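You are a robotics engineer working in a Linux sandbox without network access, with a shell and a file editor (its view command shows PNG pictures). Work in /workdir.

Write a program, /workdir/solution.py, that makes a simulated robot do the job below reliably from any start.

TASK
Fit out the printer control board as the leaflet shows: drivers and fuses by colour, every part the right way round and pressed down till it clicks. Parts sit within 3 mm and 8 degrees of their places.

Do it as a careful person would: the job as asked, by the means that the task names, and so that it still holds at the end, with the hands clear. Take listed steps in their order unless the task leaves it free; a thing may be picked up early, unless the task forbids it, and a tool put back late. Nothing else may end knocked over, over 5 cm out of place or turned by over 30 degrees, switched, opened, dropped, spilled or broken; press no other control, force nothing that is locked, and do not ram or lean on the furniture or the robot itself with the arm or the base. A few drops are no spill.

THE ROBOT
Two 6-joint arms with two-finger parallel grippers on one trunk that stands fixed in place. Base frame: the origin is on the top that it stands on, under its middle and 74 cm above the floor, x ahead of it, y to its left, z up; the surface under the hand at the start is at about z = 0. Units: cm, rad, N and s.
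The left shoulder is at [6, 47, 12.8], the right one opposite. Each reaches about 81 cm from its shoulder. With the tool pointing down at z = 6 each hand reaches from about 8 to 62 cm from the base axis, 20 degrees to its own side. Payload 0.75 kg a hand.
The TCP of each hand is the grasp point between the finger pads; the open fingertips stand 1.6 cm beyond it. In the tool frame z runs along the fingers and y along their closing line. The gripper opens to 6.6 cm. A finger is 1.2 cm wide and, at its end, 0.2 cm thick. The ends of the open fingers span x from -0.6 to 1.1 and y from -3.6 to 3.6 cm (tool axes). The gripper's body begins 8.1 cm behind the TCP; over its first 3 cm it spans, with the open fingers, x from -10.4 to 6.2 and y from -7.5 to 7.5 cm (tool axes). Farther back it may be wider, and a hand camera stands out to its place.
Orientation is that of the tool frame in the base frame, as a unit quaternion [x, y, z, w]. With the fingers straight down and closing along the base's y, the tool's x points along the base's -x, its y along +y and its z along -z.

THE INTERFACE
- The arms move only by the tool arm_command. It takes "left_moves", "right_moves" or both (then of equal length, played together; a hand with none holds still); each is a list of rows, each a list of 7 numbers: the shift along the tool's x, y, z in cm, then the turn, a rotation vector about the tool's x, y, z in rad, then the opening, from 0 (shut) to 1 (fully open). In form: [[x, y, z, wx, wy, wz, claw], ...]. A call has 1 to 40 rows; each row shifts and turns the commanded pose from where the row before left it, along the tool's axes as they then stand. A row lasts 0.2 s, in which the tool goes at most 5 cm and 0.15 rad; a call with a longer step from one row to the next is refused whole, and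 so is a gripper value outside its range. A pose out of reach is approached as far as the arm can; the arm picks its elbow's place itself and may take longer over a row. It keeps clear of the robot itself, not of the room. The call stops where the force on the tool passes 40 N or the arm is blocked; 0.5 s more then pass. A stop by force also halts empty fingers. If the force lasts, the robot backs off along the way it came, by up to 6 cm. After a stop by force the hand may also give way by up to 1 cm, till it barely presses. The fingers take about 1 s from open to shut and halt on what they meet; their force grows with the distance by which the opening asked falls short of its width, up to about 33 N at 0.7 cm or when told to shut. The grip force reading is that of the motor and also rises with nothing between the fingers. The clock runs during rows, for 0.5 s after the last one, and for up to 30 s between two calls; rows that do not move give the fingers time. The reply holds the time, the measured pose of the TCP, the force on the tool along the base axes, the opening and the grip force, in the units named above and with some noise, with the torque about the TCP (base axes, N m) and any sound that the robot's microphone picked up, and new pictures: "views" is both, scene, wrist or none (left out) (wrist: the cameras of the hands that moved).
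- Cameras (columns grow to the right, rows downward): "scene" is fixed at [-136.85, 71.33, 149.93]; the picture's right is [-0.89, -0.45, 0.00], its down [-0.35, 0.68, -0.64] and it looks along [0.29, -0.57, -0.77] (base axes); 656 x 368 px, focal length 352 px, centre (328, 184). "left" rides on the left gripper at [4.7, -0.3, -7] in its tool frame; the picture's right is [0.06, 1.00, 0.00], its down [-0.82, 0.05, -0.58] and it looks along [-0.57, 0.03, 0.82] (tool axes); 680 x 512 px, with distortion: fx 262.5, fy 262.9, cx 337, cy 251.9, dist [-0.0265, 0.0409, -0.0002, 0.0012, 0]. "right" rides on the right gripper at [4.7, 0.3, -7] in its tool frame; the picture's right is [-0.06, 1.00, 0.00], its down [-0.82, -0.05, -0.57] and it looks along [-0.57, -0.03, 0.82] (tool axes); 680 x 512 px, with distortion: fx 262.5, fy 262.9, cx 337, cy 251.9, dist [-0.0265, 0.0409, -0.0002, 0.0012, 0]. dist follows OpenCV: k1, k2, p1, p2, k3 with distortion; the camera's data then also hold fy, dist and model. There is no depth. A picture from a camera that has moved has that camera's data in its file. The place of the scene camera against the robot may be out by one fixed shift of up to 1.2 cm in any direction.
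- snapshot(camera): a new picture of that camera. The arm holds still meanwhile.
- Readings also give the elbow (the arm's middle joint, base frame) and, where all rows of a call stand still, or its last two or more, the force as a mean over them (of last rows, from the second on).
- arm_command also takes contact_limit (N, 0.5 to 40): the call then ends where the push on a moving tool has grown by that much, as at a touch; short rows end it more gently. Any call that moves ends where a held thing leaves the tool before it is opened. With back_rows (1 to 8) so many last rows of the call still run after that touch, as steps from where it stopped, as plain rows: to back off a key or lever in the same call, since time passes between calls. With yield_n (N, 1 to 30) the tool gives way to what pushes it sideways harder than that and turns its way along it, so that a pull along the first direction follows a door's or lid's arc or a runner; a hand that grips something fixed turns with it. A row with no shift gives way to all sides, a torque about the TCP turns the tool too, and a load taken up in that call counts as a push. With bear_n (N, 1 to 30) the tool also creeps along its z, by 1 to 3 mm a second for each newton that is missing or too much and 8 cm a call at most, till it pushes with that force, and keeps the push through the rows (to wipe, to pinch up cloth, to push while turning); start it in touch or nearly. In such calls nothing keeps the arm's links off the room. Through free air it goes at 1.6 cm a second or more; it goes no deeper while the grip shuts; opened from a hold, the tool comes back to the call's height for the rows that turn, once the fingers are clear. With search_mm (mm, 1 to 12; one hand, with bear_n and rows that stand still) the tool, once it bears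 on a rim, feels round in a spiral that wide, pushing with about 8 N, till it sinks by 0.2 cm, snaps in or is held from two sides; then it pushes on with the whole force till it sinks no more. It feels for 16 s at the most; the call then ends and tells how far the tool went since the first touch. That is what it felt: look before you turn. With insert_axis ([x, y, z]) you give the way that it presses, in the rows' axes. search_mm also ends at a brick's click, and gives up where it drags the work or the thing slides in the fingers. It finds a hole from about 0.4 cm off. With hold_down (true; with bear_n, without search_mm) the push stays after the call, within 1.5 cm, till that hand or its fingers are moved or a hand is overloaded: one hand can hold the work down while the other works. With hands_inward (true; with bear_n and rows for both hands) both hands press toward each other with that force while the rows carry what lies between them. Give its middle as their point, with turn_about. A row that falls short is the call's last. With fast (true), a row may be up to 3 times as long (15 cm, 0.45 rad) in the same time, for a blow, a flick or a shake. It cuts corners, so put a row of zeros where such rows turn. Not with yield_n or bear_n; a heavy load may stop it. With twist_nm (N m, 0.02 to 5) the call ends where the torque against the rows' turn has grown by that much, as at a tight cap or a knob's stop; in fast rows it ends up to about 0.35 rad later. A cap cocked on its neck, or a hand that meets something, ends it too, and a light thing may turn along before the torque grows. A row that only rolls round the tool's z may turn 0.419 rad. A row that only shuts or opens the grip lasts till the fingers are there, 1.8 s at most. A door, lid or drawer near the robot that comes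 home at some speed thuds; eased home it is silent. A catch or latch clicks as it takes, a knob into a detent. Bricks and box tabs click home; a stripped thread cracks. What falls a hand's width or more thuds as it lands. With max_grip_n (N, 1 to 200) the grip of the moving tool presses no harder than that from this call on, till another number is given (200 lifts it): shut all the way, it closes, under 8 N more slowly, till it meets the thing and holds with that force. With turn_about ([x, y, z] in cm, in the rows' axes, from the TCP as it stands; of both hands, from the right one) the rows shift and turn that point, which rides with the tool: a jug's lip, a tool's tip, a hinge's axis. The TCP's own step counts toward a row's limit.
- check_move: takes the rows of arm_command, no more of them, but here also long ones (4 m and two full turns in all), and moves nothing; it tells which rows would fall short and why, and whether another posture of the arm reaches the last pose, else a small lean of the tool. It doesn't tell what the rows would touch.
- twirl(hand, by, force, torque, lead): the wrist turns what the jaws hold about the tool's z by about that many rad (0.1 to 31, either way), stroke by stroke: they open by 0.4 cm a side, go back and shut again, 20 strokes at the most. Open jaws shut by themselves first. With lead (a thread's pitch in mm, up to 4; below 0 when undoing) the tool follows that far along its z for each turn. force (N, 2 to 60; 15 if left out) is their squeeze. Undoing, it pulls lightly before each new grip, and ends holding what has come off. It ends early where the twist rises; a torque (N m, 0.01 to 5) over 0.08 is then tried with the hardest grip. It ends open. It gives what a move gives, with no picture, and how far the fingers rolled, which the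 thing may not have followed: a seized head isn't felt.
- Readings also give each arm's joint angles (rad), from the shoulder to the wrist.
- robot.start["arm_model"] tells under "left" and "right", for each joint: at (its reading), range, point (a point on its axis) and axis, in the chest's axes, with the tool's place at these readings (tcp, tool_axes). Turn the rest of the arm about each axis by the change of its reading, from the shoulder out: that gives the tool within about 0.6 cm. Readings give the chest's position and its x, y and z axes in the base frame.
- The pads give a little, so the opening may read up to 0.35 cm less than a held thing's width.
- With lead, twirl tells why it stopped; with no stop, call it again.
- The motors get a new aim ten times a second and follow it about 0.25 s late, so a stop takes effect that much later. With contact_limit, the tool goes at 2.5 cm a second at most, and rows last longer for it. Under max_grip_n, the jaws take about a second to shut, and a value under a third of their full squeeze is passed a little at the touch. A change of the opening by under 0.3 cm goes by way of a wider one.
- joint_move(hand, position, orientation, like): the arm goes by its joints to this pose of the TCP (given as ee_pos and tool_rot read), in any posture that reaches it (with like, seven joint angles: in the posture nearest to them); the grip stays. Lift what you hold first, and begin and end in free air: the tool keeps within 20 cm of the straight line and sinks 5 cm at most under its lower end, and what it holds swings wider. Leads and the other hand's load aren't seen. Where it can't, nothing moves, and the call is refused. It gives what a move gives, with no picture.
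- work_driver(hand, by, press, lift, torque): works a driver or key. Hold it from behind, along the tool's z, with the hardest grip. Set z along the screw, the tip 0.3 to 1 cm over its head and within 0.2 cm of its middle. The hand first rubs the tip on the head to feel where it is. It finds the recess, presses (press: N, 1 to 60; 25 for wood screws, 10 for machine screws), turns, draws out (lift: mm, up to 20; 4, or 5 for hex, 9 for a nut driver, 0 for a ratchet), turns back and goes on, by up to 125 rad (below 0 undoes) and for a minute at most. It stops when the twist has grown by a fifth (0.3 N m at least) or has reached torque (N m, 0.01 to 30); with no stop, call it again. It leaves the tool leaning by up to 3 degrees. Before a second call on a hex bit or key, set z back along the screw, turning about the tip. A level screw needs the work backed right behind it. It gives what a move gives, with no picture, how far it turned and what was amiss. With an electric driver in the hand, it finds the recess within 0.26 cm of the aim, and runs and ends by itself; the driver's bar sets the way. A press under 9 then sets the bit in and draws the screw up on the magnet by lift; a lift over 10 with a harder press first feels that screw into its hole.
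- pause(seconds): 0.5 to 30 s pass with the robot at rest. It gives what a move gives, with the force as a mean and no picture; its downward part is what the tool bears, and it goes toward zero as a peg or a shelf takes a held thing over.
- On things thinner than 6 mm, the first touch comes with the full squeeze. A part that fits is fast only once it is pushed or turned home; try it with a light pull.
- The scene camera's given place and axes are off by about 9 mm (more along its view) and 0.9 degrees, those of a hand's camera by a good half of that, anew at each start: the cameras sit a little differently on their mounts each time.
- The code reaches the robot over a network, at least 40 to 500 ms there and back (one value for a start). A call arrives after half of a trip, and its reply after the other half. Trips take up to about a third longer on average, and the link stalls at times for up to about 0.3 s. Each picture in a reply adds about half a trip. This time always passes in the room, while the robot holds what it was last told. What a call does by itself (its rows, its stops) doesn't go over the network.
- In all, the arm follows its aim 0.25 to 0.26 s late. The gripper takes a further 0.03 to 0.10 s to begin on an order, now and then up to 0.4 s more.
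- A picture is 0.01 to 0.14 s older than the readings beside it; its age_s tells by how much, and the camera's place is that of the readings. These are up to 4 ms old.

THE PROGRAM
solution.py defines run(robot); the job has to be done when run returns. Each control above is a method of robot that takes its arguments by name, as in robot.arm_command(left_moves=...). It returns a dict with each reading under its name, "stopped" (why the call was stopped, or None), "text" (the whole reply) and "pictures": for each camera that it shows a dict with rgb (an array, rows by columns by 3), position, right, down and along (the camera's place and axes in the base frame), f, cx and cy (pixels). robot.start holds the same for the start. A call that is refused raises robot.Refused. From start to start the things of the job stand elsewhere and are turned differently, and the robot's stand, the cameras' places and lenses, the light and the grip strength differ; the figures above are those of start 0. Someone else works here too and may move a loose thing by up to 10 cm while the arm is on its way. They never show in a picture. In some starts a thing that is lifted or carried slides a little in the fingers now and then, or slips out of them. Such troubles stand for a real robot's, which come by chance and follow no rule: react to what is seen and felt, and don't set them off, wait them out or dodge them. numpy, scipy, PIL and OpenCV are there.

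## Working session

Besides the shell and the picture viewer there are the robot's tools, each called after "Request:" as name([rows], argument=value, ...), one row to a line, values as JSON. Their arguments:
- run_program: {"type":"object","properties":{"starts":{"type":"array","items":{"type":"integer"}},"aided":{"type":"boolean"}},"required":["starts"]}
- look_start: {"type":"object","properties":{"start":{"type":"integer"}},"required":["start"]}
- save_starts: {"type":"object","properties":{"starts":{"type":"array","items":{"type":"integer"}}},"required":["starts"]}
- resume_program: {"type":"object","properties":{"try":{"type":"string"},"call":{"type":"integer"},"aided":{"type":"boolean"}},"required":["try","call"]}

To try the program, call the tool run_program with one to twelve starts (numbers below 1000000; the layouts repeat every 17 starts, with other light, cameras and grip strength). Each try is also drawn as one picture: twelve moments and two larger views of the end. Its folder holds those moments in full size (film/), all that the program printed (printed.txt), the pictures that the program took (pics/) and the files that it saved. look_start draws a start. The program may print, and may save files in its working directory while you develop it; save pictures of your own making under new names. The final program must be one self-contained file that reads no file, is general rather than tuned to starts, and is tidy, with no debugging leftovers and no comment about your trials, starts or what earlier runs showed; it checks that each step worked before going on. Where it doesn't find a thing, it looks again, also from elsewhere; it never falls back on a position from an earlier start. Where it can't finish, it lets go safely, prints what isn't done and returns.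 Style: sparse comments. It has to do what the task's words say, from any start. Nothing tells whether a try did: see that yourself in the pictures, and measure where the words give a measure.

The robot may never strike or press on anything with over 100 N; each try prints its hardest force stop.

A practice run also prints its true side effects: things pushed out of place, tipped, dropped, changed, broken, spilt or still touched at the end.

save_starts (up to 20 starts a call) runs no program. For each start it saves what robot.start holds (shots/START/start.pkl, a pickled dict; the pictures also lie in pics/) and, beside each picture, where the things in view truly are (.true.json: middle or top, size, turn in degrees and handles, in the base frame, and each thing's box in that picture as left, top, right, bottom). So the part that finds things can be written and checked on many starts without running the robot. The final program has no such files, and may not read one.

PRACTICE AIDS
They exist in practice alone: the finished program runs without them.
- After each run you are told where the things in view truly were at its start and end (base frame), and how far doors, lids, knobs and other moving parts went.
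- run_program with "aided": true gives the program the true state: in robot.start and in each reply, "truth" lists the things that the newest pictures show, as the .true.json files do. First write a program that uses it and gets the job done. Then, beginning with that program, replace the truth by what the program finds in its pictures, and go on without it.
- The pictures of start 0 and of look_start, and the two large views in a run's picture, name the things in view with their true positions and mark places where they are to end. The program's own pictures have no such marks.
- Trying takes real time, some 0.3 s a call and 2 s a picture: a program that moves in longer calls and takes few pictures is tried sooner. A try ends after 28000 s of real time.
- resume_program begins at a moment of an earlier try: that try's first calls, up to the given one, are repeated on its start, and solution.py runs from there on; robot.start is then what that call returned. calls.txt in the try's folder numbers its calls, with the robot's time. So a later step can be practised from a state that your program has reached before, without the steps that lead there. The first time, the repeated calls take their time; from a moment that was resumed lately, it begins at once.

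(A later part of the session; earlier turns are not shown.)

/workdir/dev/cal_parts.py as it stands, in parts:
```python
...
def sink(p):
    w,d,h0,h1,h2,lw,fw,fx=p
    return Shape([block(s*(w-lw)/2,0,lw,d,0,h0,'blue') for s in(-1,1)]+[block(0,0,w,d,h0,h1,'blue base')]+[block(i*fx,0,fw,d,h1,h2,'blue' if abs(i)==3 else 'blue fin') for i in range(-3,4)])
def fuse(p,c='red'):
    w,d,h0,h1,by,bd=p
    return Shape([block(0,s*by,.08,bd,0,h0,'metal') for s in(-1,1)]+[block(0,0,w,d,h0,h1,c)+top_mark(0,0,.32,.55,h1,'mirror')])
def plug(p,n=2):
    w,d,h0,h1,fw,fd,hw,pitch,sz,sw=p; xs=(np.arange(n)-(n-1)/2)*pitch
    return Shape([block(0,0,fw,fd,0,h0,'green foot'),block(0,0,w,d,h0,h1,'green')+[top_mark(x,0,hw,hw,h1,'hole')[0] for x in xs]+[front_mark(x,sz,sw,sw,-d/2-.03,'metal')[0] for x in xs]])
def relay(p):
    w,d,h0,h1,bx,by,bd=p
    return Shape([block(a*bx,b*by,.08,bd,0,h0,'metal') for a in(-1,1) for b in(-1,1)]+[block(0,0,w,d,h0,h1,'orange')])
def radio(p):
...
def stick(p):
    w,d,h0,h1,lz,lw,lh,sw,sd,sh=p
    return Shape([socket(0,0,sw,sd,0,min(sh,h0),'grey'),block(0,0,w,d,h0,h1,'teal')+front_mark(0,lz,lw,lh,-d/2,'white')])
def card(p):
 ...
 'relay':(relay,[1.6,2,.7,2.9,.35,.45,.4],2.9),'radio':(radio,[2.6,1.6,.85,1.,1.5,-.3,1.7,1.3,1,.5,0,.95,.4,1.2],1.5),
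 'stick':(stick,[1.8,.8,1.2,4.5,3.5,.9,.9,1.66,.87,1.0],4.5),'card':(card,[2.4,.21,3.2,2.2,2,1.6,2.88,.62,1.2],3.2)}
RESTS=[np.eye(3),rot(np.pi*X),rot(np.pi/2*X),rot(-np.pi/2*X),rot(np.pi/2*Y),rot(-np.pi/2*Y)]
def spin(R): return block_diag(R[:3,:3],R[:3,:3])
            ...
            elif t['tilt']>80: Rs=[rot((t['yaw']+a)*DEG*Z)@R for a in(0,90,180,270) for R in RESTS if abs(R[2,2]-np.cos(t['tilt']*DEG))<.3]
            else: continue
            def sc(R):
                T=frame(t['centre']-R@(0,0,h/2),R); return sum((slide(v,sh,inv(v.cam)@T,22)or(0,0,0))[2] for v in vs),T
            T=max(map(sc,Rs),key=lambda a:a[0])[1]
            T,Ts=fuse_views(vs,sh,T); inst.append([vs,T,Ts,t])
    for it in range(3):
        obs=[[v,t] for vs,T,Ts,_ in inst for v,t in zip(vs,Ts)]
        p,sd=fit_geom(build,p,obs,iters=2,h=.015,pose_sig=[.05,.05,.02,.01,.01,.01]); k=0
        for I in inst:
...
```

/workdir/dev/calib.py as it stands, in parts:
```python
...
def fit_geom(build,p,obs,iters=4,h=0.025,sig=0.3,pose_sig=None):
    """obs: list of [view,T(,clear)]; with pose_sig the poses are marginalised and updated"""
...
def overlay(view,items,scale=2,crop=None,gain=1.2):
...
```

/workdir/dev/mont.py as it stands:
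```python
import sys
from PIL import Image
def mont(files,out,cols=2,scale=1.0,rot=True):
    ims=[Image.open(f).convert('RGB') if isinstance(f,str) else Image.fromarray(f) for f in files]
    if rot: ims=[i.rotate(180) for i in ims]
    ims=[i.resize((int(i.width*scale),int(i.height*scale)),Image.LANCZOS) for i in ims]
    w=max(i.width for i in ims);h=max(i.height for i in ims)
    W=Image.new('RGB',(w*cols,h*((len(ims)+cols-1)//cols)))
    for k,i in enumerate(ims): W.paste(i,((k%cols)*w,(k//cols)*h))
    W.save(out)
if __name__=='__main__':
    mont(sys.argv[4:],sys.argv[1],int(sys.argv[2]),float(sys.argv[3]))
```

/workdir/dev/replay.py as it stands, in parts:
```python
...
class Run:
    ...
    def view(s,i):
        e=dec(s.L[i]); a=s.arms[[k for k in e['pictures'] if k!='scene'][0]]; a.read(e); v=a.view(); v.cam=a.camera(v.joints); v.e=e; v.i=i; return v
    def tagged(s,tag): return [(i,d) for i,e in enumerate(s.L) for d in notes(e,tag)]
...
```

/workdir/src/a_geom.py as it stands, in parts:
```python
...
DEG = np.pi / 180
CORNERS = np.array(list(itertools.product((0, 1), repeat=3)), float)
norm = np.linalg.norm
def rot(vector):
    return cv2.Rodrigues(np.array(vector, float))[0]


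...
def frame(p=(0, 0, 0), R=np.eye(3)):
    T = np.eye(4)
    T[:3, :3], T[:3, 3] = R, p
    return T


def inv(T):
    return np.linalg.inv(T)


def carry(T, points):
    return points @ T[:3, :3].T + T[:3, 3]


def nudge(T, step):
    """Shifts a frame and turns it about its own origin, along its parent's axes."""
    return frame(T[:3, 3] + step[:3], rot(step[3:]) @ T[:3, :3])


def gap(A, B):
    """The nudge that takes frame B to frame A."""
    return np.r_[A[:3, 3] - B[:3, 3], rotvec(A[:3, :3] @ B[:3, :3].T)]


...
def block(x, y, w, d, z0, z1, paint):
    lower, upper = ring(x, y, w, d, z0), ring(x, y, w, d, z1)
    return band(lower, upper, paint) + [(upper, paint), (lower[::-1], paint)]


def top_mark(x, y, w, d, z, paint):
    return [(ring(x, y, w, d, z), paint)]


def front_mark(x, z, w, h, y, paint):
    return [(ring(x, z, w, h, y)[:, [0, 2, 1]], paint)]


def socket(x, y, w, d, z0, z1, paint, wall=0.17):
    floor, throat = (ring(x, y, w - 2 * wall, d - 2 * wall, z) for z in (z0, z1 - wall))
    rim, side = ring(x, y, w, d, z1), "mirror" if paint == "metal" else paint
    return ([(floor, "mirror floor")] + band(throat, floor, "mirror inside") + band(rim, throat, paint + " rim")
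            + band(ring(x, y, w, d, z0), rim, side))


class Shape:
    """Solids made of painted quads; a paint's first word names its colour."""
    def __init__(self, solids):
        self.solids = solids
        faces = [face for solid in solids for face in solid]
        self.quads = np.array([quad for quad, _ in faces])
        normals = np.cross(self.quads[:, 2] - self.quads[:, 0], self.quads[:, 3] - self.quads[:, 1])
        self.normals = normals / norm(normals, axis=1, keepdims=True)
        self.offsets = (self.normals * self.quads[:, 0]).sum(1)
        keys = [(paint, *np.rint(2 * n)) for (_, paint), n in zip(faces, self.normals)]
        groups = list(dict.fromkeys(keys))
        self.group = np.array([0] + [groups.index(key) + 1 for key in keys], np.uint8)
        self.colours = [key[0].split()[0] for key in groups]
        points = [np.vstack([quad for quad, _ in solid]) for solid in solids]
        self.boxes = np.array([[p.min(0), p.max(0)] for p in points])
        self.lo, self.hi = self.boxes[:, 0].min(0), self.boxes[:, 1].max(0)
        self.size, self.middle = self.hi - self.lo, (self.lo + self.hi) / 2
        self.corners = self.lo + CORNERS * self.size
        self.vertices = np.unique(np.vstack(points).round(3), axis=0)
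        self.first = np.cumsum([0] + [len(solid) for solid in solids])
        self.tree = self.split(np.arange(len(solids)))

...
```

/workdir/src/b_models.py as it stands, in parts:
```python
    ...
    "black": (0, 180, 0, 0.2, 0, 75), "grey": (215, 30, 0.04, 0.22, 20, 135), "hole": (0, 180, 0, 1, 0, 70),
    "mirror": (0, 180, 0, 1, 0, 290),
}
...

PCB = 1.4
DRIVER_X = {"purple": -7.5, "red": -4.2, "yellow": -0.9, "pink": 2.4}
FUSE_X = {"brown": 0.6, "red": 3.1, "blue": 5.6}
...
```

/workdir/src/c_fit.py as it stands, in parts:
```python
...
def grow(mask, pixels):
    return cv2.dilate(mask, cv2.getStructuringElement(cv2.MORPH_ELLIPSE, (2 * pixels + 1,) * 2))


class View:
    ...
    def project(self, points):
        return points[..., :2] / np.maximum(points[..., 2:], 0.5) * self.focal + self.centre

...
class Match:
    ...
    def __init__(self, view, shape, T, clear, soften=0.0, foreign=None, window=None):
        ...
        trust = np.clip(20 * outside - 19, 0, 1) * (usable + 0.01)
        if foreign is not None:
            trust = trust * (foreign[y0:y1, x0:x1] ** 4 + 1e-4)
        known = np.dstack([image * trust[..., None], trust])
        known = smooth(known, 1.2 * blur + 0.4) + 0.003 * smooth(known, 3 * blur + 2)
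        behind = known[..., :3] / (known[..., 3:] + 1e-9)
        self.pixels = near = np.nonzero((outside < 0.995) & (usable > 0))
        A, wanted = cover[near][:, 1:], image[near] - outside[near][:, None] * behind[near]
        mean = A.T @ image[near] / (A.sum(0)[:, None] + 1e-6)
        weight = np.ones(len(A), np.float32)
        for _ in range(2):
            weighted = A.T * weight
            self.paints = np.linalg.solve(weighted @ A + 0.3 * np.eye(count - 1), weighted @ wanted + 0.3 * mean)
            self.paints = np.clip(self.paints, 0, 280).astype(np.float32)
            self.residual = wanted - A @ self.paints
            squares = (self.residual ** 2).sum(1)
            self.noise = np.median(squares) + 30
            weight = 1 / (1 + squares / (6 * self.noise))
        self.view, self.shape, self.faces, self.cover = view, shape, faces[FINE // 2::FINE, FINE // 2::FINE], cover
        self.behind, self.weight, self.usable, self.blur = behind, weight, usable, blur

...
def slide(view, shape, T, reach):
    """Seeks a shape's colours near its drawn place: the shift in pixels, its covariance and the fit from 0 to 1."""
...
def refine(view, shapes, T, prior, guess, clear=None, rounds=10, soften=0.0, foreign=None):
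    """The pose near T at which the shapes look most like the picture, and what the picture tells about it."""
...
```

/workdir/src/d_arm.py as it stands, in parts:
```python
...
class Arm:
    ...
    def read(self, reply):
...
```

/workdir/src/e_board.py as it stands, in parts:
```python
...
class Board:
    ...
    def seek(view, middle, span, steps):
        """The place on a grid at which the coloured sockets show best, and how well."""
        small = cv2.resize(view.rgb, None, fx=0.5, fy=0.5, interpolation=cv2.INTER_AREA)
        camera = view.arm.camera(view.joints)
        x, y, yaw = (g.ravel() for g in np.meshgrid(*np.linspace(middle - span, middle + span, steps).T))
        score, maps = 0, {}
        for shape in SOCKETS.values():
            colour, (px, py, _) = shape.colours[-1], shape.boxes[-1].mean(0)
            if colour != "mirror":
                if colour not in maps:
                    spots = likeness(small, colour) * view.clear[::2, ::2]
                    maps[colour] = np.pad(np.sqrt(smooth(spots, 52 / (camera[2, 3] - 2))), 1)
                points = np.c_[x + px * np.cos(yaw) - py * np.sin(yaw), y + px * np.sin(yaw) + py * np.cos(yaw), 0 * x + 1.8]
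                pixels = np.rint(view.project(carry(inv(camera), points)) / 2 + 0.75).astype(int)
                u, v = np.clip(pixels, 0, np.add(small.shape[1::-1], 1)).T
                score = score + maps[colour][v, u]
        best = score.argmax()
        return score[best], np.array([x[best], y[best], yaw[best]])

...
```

View /workdir/tmp/m0.png

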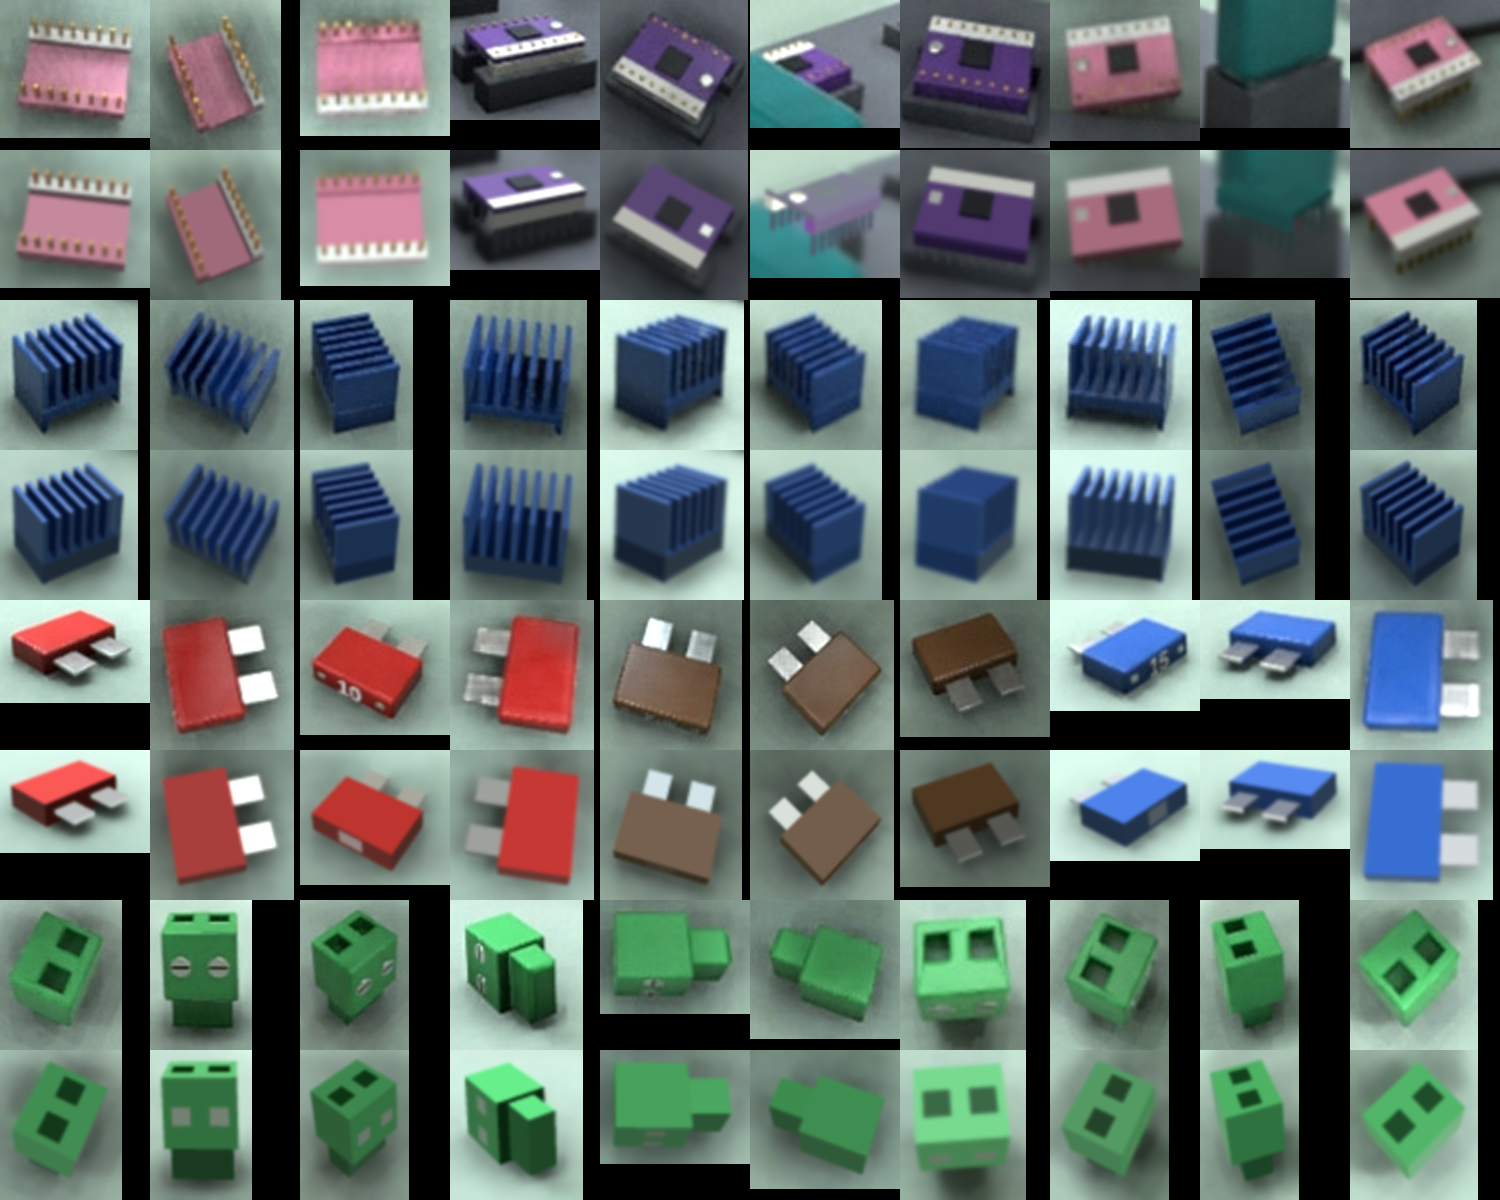

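View /workdir/tmp/m1.png

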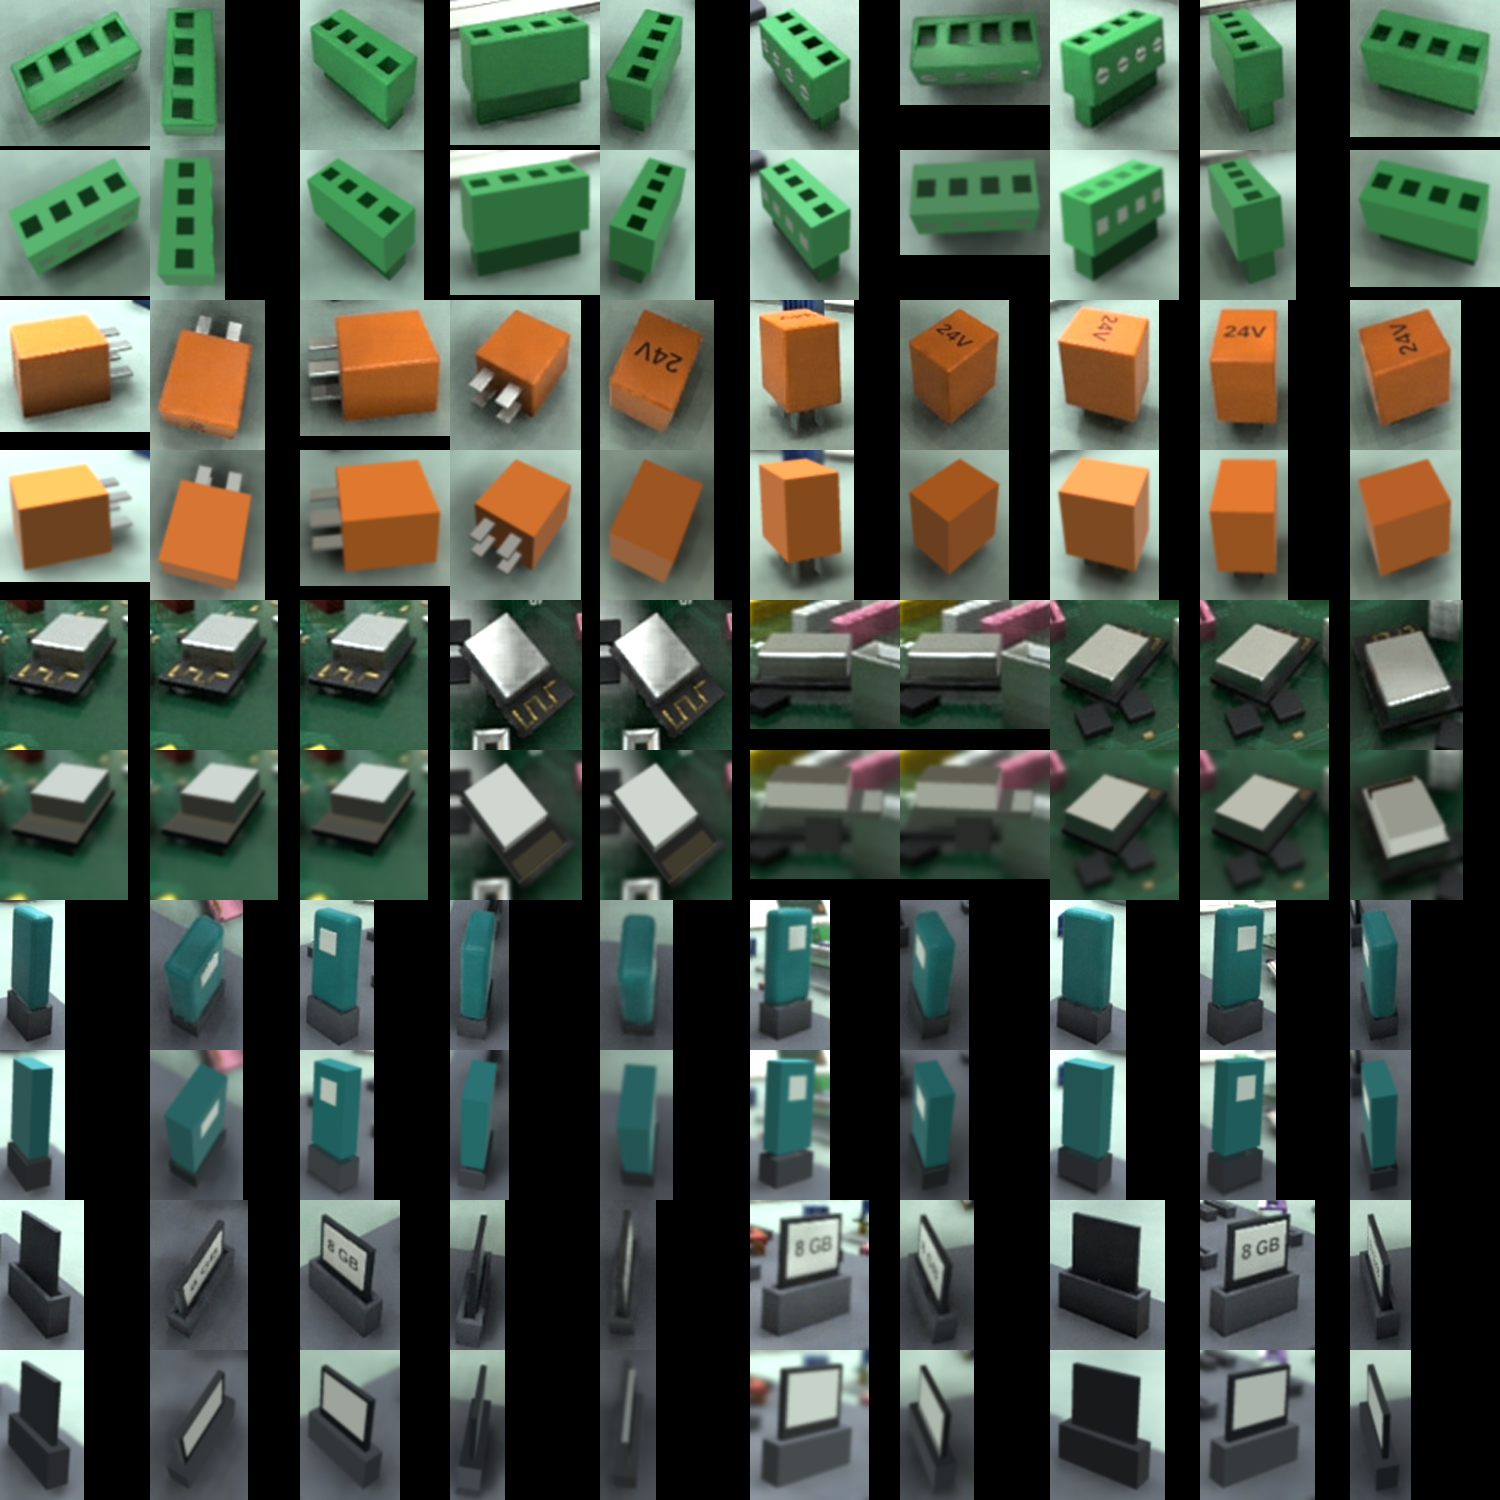

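```bash
cd /workdir; python - <<'E'
s=open('src/a_geom.py').read()
s=s.replace('''def top_mark(''','''def rounded(x, y, w, d, z0, z1, paint, edge):
    """A block with its edges taken off."""
    half = np.array([w, d, z1 - z0]) / 2
    points = ((2 * CORNERS[:, None] - 1) * (half - edge + edge * np.eye(3))).reshape(-1, 3)
    faces = []
    for normal in np.array([n for n in itertools.product((-1, 0, 1), repeat=3) if any(n)]):
        quad = points[points @ normal > (points @ normal).max() - 1e-6]
        spokes = quad - quad.mean(0)
        quad = quad[np.argsort(np.arctan2(spokes @ np.cross(normal, spokes[0]), spokes @ spokes[0]))]
        faces.append((quad[[0, 1, 2, -1]] + (x, y, (z0 + z1) / 2), paint))
    return faces


def top_mark(''',1)
s=s.replace('''        keys = [(paint, *np.rint(2 * n)) for (_, paint), n in zip(faces, self.normals)]
''','''        sides = (np.hstack([self.normals, -self.normals]) * ((1, 1.01, 0.9) * 2)).argmax(1)
        keys = [(paint, side) for (_, paint), side in zip(faces, sides)]
''')
s=s.replace('''        points = [np.vstack''','''        self.alike = np.equal.outer(self.colours, self.colours).astype(np.float32)
        points = [np.vstack''')
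open('src/a_geom.py','w').write(s)
s=open('src/c_fit.py').read()
s=s.replace('''        mean = A.T @ image[near] / (A.sum(0)[:, None] + 1e-6)
''','''        shares = A @ shape.alike
        mean = (shares ** 3).T @ image[near] / ((shares ** 3).sum(0)[:, None] + 1e-9)
''').replace("0.3 * np.eye(count - 1), weighted @ wanted + 0.3 * mean)","tie * np.eye(count - 1), weighted @ wanted + tie * mean)").replace("        weight = np.ones(len(A), np.float32)\n","        tie = 0.1 + 2 * shares.max(0)[:, None] ** 3\n        weight = np.ones(len(A), np.float32)\n")
open('src/c_fit.py','w').write(s)
s=open('dev/cal_parts.py').read()
s=s.replace("[block(0,0,w,d,h0,h1,c)+top_mark","[rounded(0,0,w,d,h0,h1,c,.03)+top_mark").replace("[block(0,0,w,d,h0,h1,'orange')]","[rounded(0,0,w,d,h0,h1,'orange',.04)]").replace("block(0,0,w,d,h0,h1,'teal')","rounded(0,0,w,d,h0,h1,'teal',e)").replace("w,d,h0,h1,lz,lw,lh,sw,sd,sh=p","w,d,h0,h1,lz,lw,lh,sw,sd,sh,e=p").replace("1.66,.87,1.0]","1.66,.87,1.0,.13]").replace("block(0,0,w,d,h0,h1,'green')","rounded(0,0,w,d,h0,h1,'green',.03)")
s=s.replace("w,d,h0,h1,h2,lw,fw,fx=p\n","w,d,h0,h1,h2,lw,fw,fx=p;h0=.3;lw=.17\n").replace("+[block(0,0,w,d,h0,h1,'blue base')]","+[top_mark(0,0,w-2*lw,d,0,'mirror'),block(0,0,w,d,h0,h1,'blue base')]")
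i=s.index("    for it in range(3):\n        obs="); j=s.index("    obs=[[v,t] for vs,T,Ts,_ in inst for v,t in zip(vs,Ts)]\n    ims")
s=s[:i]+'''    def along(t,lat,ray,ang):
        u=carry(t,np.array([0,0,h*.6])); u/=norm(u); return block_diag(lat**2*(np.eye(3)-np.outer(u,u))+ray**2*np.outer(u,u),ang**2*np.eye(3))
    for I in inst:
        E=np.array([norm(gap(v.cam@u,I[1])[:3]) for v,u in zip(I[0],I[2])]); keep=[k for k,v in enumerate(I[0]) if (slide(v,I[4],I[2][k],3)or(0,0,0))[2]>.25]
        I[0]=[I[0][k] for k in keep]; I[2]=[I[2][k] for k in keep]
    inst=[I for I in inst if len(I[0])>2]
    for it in range(5):
        sh=build(p)
        for I in inst:
            vs,T,Ts=I[:3]; W=[spin(v.cam)@inv(along(t,.08,5,.01))@spin(v.cam).T for v,t in zip(vs,Ts)]
            I[1]=T=nudge(T,np.linalg.solve(sum(W),sum(w@gap(v.cam@t,T) for w,v,t in zip(W,vs,Ts))))
            for k,v in enumerate(vs):
                g=inv(v.cam)@T; t=nudge(Ts[k],along(g,0,1,0)@gap(g,Ts[k]))
                Ts[k]=refine(v,[sh],t,inv(along(g,.3,.003,.004)),g,foreign=getattr(v,'fg',None))[0]
        obs=[[v,t] for vs,T,Ts,*_ in inst for v,t in zip(vs,Ts)]
        p,sd=fit_geom(build,p,obs,iters=2,h=.015,pose_sig=[.05,.05,.003,.003,.003,.003])
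        k=0
        for I in inst: I[2]=[o[1] for o in obs[k:k+len(I[0])]]; k+=len(I[0])
    print(kind,p.round(3).tolist(),sd.max().round(3))
    for vs,T,Ts,t,_ in inst:
        fr=[refine(v,[build(p)],u,inv(along(u,1,1,.1)),u,foreign=getattr(v,'fg',None)) for v,u in zip(vs,Ts)]
        E=np.array([gap(f[0],inv(v.cam)@T) for v,f in zip(vs,fr)])
        print('   ',t['centre'],t['tilt'],(carry(T,np.array([0,0,h/2]))-t['centre']).round(2),'blur %.2f'%vs[0].blur,'depth',E[:,2].round(2),'sd %.2f'%np.median([inv(f[1])[2,2]**.5 for f in fr]),'lat',E[:,0].std().round(2),'rot',(E[:,3:].std(0)*57).round(1))
'''+s[j:].replace("vs,T,Ts,_ in","vs,T,Ts,*_ in")
s=s.replace("inst.append([vs,T,Ts,t])","inst.append([vs,T,Ts,t,sh])").replace("            else: continue\n","            else: Rs=[rot(t['tilt']*DEG*rot(a*Z)@X)@rot(t['yaw']*DEG*Z) for a in np.arange(0,6.2,.4)]\n")
open('dev/cal_parts.py','w').write(s)
E
time (./py dev/cal_parts.py 0 'motor driver' 'heat sink' fuse narrow & ./py dev/cal_parts.py 1 wide relay radio stick card; wait)
```

```text
motor driver [1.545, 2.033, 0.585, 0.857, 0.984, 0.256, 0.369, 0.569, 1.05, -0.794, 0.071] 0.006
    [20.5, 13.9, 0.6] 180 [ 0.2  -0.39 -0.17] blur 0.79 depth [-0.05  0.13  0.13  0.04] sd 0.05 lat 0.01 rot [1.5 0.7 0.3]
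    [28.1, 21.0, 1.2] 0 [ 0.28 -0.44 -0.06] blur 0.79 depth [-0.12 -0.03  0.01 -0.07] sd 0.06 lat 0.04 rot [0.3 0.4 0.3]
    [24.8, 4.9, 0.6] 0 [ 0.54 -0.23 -0.17] blur 1.11 depth [ 0.29  0.01 -0.03  0.04] sd 0.05 lat 0.02 rot [0.6 0.7 0.5]
    [29.5, 2.9, 0.8] 23 [ 0.07  0.16 -0.08] blur 0.75 depth [ 0.21  0.03 -0.05  0.17  0.11] sd 0.05 lat 0.02 rot [0.5 0.9 0.5]
heat sink [1.911, 1.357, 0.3, 0.589, 1.609, 0.17, 0.108, 0.3] 0.3
    [35.2, 4.1, 0.8] 0 [ 0.19 -0.5  -0.14] blur 0.79 depth [-0.04 -0.06 -0.01  0.1  -0.04] sd 0.02 lat 0.02 rot [0.2 0.4 0.2]
    [42.1, 14.6, 0.8] 0 [ 0.68 -0.32 -0.26] blur 1.11 depth [ 0.02 -0.03  0.07  0.12 -0.05] sd 0.03 lat 0.02 rot [0.7 0.7 0.1]
    [16.2, 1.7, 0.8] 0 [ 0.14  0.1  -0.04] blur 0.75 depth [ 0.28 -0.05 -0.01 -0.11] sd 0.02 lat 0.01 rot [2.5 0.2 0.1]
fuse [0.483, 1.874, 0.623, 1.847, 0.462, 0.468] 0.003
    [3.3, -22.9, 0.3] 90 [-0.09 -0.26 -0.15] blur 0.81 depth [ 0.11 -0.08  0.04  0.05  0.06] sd 0.03 lat 0.02 rot [0.9 0.8 0.7]
    [7.8, -29.0, 0.3] 90 [ 0.39 -0.19 -0.12] blur 0.67 depth [ 0.05  0.08  0.1  -0.  ] sd 0.03 lat 0.01 rot [1.2 0.6 0.4]
    [4.1, -15.8, 0.3] 90 [ 0.15  0.15 -0.13] blur 0.89 depth [-0.13 -0.03  0.01 -0.03] sd 0.04 lat 0.01 rot [1.3 0.7 0.6]
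narrow [1.501, 1.291, 0.791, 2.25, 1.274, 0.671, 0.441, 0.763, 1.501, 0.369] 0.007
    [11.5, -31.3, 1.2] 0 [-0.13 -0.31 -0.13] blur 0.81 depth [-0.02  0.08  0.04] sd 0.02 lat 0.02 rot [0.8 0.9 0.5]
    [13.4, -3.9, 0.8] 90 [ 0.47 -0.17 -0.19] blur 0.67 depth [ 0.01 -0.07 -0.16 -0.15] sd 0.04 lat 0.02 rot [0.5 1.3 0.3]
    [45.0, -6.9, 1.2] 0 [ 0.04  0.24 -0.16] blur 0.89 depth [-0.08  0.01 -0.14  0.   -0.2 ] sd 0.03 lat 0.08 rot [2.  2.6 1. ]
wide [3.041, 1.295, 0.829, 2.278, 2.79, 0.723, 0.428, 0.768, 1.56, 0.398] 0.006
    [41.2, -8.5, 1.2] 0 [-0.01 -0.52 -0.19] blur 0.81 depth [-0.02 -0.05 -0.1   0.04 -0.2 ] sd 0.02 lat 0.06 rot [0.9 1.5 0.8]
    [31.5, -5.2, 1.4] 14 [ 0.48 -0.3  -0.1 ] blur 0.67 depth [-0.11  0.05  0.43  0.6   0.15] sd 0.02 lat 0.07 rot [1.7 2.7 1.3]
    [44.0, -23.8, 1.2] 0 [ 0.05  0.2  -0.17] blur 0.89 depth [-0.05 -0.01  0.05 -0.04  0.01] sd 0.02 lat 0.02 rot [1.5 0.9 0.7]
relay [1.533, 1.984, 0.718, 2.89, 0.359, 0.453, 0.358] 0.004
    [14.9, -17.3, 0.8] 90 [ 0.05 -0.41 -0.15] blur 0.81 depth [ 0.07 -0.08 -0.07  0.1  -0.02] sd 0.02 lat 0.04 rot [1.  0.8 0.3]
    [35.3, -37.5, 1.5] 0 [ 0.35 -0.25 -0.14] blur 0.67 depth [ 0.03 -0.08  0.07  0.1   0.03] sd 0.01 lat 0.04 rot [0.4 0.5 0.3]
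    [41.1, -15.4, 1.5] 0 [ 0.1   0.22 -0.13] blur 0.89 depth [ 0.   -0.    0.01  0.01 -0.07] sd 0.01 lat 0.02 rot [0.5 0.9 0.4]
radio [2.581, 1.564, 0.812, 0.971, 1.447, -0.369, 1.692, 1.284, 0.756, 0.482, -0.009, 0.954, 0.538, 1.424] 0.031
    [24.3, -7.6, 1.5] 1 [ 0.09 -0.44  0.1 ] blur 0.81 depth [ 0.08  0.24  1.37 -0.1   0.51] sd 0.04 lat 0.07 rot [4.4 1.9 1. ]
    [31.1, -20.9, 0.8] 42 [ 0.06 -0.09 -0.2 ] blur 0.89 depth [ 4.28  0.05 -0.11 -0.01 -0.25] sd 0.03 lat 0.38 rot [0.7 1.8 2.5]
stick [1.633, 0.807, 1.299, 4.465, 3.551, 0.822, 0.825, 1.744, 0.99, 1.114, 0.059] 0.005
    [21.1, 18.7, 2.9] 0 [ 0.3  -0.38 -0.14] blur 0.79 depth [ 0.03 -0.04  0.   -0.05 -0.18] sd 0.02 lat 0.05 rot [0.4 1.2 0.5]
    [21.1, 8.2, 2.9] 0 [ 0.54 -0.24 -0.15] blur 1.11 depth [-0.   -0.34  0.09 -0.09 -0.02] sd 0.03 lat 0.01 rot [0.6 0.9 0.4]
    [26.3, 9.3, 2.9] 0 [ 0.03  0.17 -0.11] blur 0.75 depth [ 0.02 -0.34  0.02 -0.04 -0.15] sd 0.02 lat 0.01 rot [0.3 0.7 0.4]
card [2.318, 0.197, 3.181, 2.291, 2.059, 1.527, 2.952, 0.736, 1.183] 0.004
    [23.5, 23.5, 2.2] 0 [ 0.28 -0.35  0.  ] blur 0.79 depth [-0.11 -0.09  0.05 -0.07  1.48] sd 0.03 lat 0.07 rot [0.8 1.6 2. ]
    [21.1, 13.6, 2.2] 0 [ 0.57 -0.28 -0.1 ] blur 1.11 depth [-0.04  0.12 -0.07  0.03] sd 0.02 lat 0.01 rot [0.7 0.3 0.3]
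    [26.5, 14.7, 2.2] 0 [-0.    0.17 -0.07] blur 0.75 depth [ 0.    0.06 -0.06 -0.11] sd 0.02 lat 0.01 rot [0.3 0.4 0.2]
real	1m16.514s
user	2m4.398s
sys	0m0.667s
```

```bash
cd /workdir; sed -i 's/^PCB = 1.4/PCB = 1.5/' src/b_models.py; sed -i 's/0 \* x + 1.8\]/0 * x + 1.9]/' src/e_board.py; cat >> src/b_models.py <<'E'
CAPACITORS = Shape([block(x + 1.65, 4.7, 0.65, 0.65, PCB, PCB + 0.8, "metal") for x in DRIVER_X.values()])

# ---------------------------------------------------------------- the parts, upright on z = 0 with the board's axes


def driver(colour):
    pins = [block(x, y, 0.07, 0.07, 0, 0.59, "gold") for x in (-0.635, 0.635) for y in np.linspace(-0.89, 0.89, 8)]
    heads = [block(x, 0, 0.256, 2.03, 0.59, 0.855, paint + " head") for x, paint in ((-0.635, "white"), (0.635, colour))]
    card = block(0, 0, 1.54, 2.03, 0.855, 0.985, colour) + top_mark(-0.585, 0, 0.37, 2.03, 0.985, "white")
    return pins + heads + [card, block(0, 0, 0.57, 0.57, 0.985, 1.06, "black"),
                           block(0, -0.79, 0.22, 0.22, 0.985, 1.06, "metal")]


def heat_sink():
    fins = [block(0.3 * k, 0, 0.108, 1.36, 0.59, 1.6, "blue" if abs(k) == 3 else "blue fin") for k in range(-3, 4)]
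    lips = [block(x, 0, 0.17, 1.36, 0, 0.3, "blue") for x in (-0.87, 0.87)]
    return fins + lips + [block(0, 0, 1.91, 1.36, 0.3, 0.59, "blue base"), top_mark(0, 0, 1.57, 1.36, 0, "mirror")]


def radio():
    card = block(0, 0, 2.58, 1.57, 0.82, 0.97, "black") + top_mark(0.95, 0, 0.5, 1.3, 0.97, "copper")
    return [block(0, 0, 1, 0.5, 0, 0.82, "mirror"), card, block(-0.37, 0, 1.69, 1.28, 0.97, 1.46, "metal")]


def fuse(colour):
    body = rounded(0, 0, 0.48, 1.88, 0.63, 1.86, colour, 0.03) + top_mark(0, 0, 0.32, 0.55, 1.86, "mirror")
    return [body] + [block(0, y, 0.08, 0.47, 0, 0.63, "metal") for y in (-0.463, 0.463)]


def plug(poles):
    body = rounded(0, 0, 0.757 * poles, 1.29, 0.8, 2.27, "green", 0.03)
    for x in 0.765 * (np.arange(poles) - (poles - 1) / 2):
        body += top_mark(x, 0, 0.435, 0.435, 2.27, "hole") + front_mark(x, 1.52, 0.38, 0.38, -0.675, "metal")
    return [body, block(0, 0, 0.757 * poles - 0.24, 0.7, 0, 0.8, "green foot")]


def relay():
    blades = [block(x, y, 0.08, 0.36, 0, 0.72, "metal") for x in (-0.36, 0.36) for y in (-0.453, 0.453)]
    return blades + [rounded(0, 0, 1.54, 1.99, 0.72, 2.89, "orange", 0.04)]


def stick():
    body = rounded(0, 0, 1.66, 0.81, 1.27, 4.47, "teal", 0.08) + front_mark(0, 3.55, 0.83, 0.83, -0.405, "white")
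    return [body, block(0, 0, 1.2, 0.45, 0, 1.27, "metal")]


def card():
    return [block(0, 0, 2.36, 0.2, 0, 3.19, "black") + front_mark(0, 2.29, 2.06, 1.53, -0.1, "white")]


class Kind:
    """A sort of part; `body` is the box that the fingers may hold, `depth` how far the part goes in."""

    def __init__(self, name, solids, colour, body, depth, reversible=False):
        self.name, self.shape, self.colour, self.depth = name, Shape(solids), colour, depth
        x, w, d, z0, z1 = body
        self.body = np.array([(x - w / 2, -d / 2, z0), (x + w / 2, d / 2, z1)])
        self.turns = [frame(R=rot(turn * Z)) for turn in (0, np.pi)[:1 + reversible]]


KINDS = {kind.name: kind for kind in [
    *(Kind(f"{colour} driver", driver(colour), colour, (0, 1.54, 2.03, 0.59, 0.99), 0.6) for colour in DRIVER_X),
    Kind("heat sink", heat_sink(), "blue", (0, 1.91, 1.36, 0.3, 1.6), 0.23, True),
    Kind("radio", radio(), "black", (0, 2.58, 1.57, 0.82, 1.46), 0.6),
    *(Kind(f"{colour} fuse", fuse(colour), colour, (0, 0.48, 1.88, 0.63, 1.86), 0.65, True) for colour in FUSE_X),
    Kind("wide plug", plug(4), "green", (0, 3.03, 1.29, 0.8, 2.27), 0.8),
    Kind("narrow plug", plug(2), "green", (0, 1.51, 1.29, 0.8, 2.27), 0.8),
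    Kind("relay", relay(), "orange", (0, 1.54, 1.99, 0.72, 2.89), 0.72, True),
    Kind("stick", stick(), "teal", (0, 1.7, 0.81, 1.27, 4.47), 1.05),
    Kind("card", card(), "black", (0, 2.4, 0.2, 1.2, 3.19), 1.2),
]}
E
sed -i 's/    "mirror": (0, 180, 0, 1, 0, 290),/    "copper": (40, 25, 0, 0.8, 10, 150), "mirror": (0, 180, 0, 1, 0, 290),/' src/b_models.py
cat > dev/cal_holder.py <<'E'
from cal_parts import *
def dh(p):
    w,d,h,x,y0,y1,sx,sy,cx=p
    return Shape([block(0,0,w,d,0,h,'grey plate')]+[socket(a*x+e,y,.478,2.255,h,h+.6,'grey',.13) for a in(-1,1) for y in(y0,y1) for e in(-.635,.635)]+[socket(sx,sy,1.72,.95,h,h+1.1,'grey'),socket(cx,sy,2.93,.72,h,h+1.2,'grey')])
def fh(p):
    w,d,h,fx,fy,wx,nx,py,ax,rx,ry=p
    return Shape([block(0,0,w,d,0,h,'grey plate')]+[socket(a*fx,fy,.61,1.945,h,h+.66,'grey') for a in(-1,0,1)]+[socket(wx,py,3.29,1.18,h,h+.8,'grey'),socket(nx,py,1.77,1.18,h,h+.8,'grey'),socket(ax,ry,1.41,.86,h,h+.6,'grey'),socket(rx,ry,1.3,1.8,h,h+.72,'grey')])
runs=[Run(f'/workdir/data/011_start{n}.pkl') for n in(12,3,6)]; ims=[]
for name,build,p in (('driver holder',dh,[10.4,15.6,.6,2.7,0,5.6,2.8,-5.6,-2.6]),('fuse holder',fh,[11.2,15.6,.6,4.2,-5.6,-3,3,0,-2.8,2.8,5.6]))[int(sys.argv[1]):][:1]:
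    obs=[]
    for r,off in zip(runs,((.2,-.4,-.1),(.5,-.25,-.1),(.08,.17,-.1))):
        for i,d in r.tagged('part'):
            if d['name']!=name: continue
            v=r.view(i); t=d['truth']; T=inv(v.cam)@frame(np.r_[t['centre'][:2],0]+off,rot(t['yaw']*DEG*Z))
            v.clear=v.clear*(1-grow((np.ptp(v.rgb,axis=2)>45).astype(np.uint8),3))
            for s in(2,1): T,H=refine(v,[build(p)],T,np.diag([30.]*3+[1e4]*3),T,soften=s,rounds=5)
            obs.append([v,T])
    obs=obs[::2]; p,sd=fit_geom(build,p,obs,iters=7,pose_sig=[.05]*3+[.002]*3); print(name,p,sd)
    ims+=[overlay(v,[(build(p),T)],2,(170,60,510,330),1.6) for v,T in obs[1:7:4]]
mont(ims,f'tmp/m{sys.argv[1]}.png',2)
E
time (./py dev/cal_holder.py 0 & ./py dev/cal_holder.py 1; wait); ./py dev/mont.py tmp/m.png 1 1 tmp/m0.png tmp/m1.png
```

```text
driver holder [10.103 15.228  0.836  2.637 -0.105  5.223  2.719 -5.439 -2.524] [0.007 0.01  0.008 0.002 0.004 0.005 0.004 0.004 0.004]
fuse holder [10.979 15.24   0.915  3.916 -5.487 -2.698  3.11   0.012 -2.706  2.795  5.443] [0.007 0.01  0.009 0.004 0.005 0.005 0.004 0.003 0.005 0.005 0.005]
real	1m31.481s
user	2m37.279s
sys	0m3.085s
```

View /workdir/tmp/m.png

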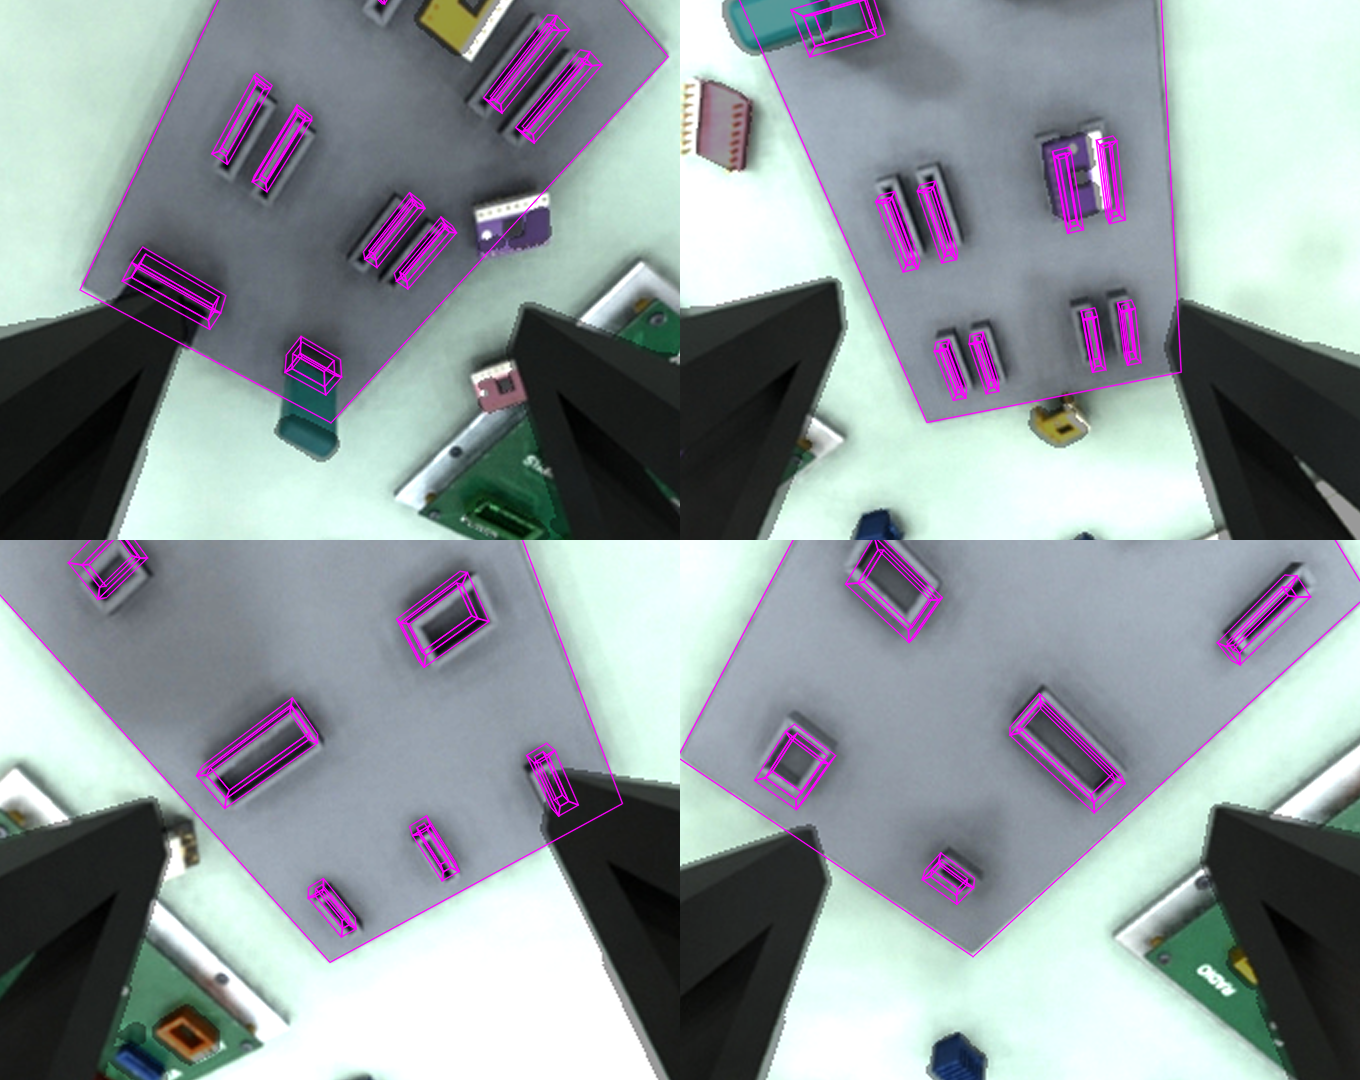

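```bash
cd /workdir; cat > tmp/a.py <<'E'
from cal_parts import *
r=Run('/workdir/data/011_start12.pkl'); ims=[]
for name in('driver holder','fuse holder'):
    st=[]
    x,y=np.meshgrid(np.arange(-7,7,.02),np.arange(9,-9,-.02))
    for i,d in r.tagged('part'):
        if d['name']!=name: continue
        v=r.view(i); t=d['truth']; T=inv(v.cam)@frame(np.r_[t['centre'][:2],0]+((.28,-.42,-.1) if name[0]=='d' else(-.05,-.43,-.1)),rot(t['yaw']*DEG*Z))
        z=np.where((abs(x)>4.8)|(abs(y)>7.3),.6,1.25)
        u=v.project(carry(T,np.dstack([x,y,z]))).astype(np.float32)
        st.append(cv2.remap(np.where(v.clear[...,None],v.rgb,np.nan).astype(np.float32),u,None,1,borderValue=[np.nan]*3))
    im=np.nan_to_num(np.nanmedian(st,0)*1.7).clip(0,255).astype(np.uint8)
    for k in range(-8,9):
        for j in range(-6,7): cv2.circle(im,(350+50*j,450-50*k),1+(k%5==0 and j%5==0),(255,0,0),-1)
    ims.append(im)
vs=[r.view(i) for i,d in r.tagged('view')[:22]]+[r.view(i) for i,d in r.tagged('part') if 'radio' in d['name']]; st=[]
x,y=np.meshgrid(np.arange(-12.5,12.5,.04),np.arange(9,-9,-.04))
for v in vs:
    T=inv(v.cam)@r.B
    if norm(T[:3,3])>24: continue
    u=v.project(carry(T,np.dstack([x,y,np.where((abs(x)>10.2)|(abs(y)>6.4),.6,np.where((y>2)&(y<5.4),2.1,1.4))]))).astype(np.float32)
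    st.append(cv2.remap(np.where(v.clear[...,None],v.rgb,np.nan).astype(np.float32),u,None,1,borderValue=[np.nan]*3))
im=np.nan_to_num(np.nanmedian(st,0)*1.4).clip(0,255).astype(np.uint8)
for k in range(-8,9):
    for j in range(-12,13): cv2.circle(im,(312+25*j,225-25*k),0+2*(k%5==0 and j%5==0),(255,0,0),-1)
mont(ims+[im],'tmp/m.png',3,.85,rot=False)
E
./py tmp/a.py 2>/dev/null
```

```text
(no output)
```

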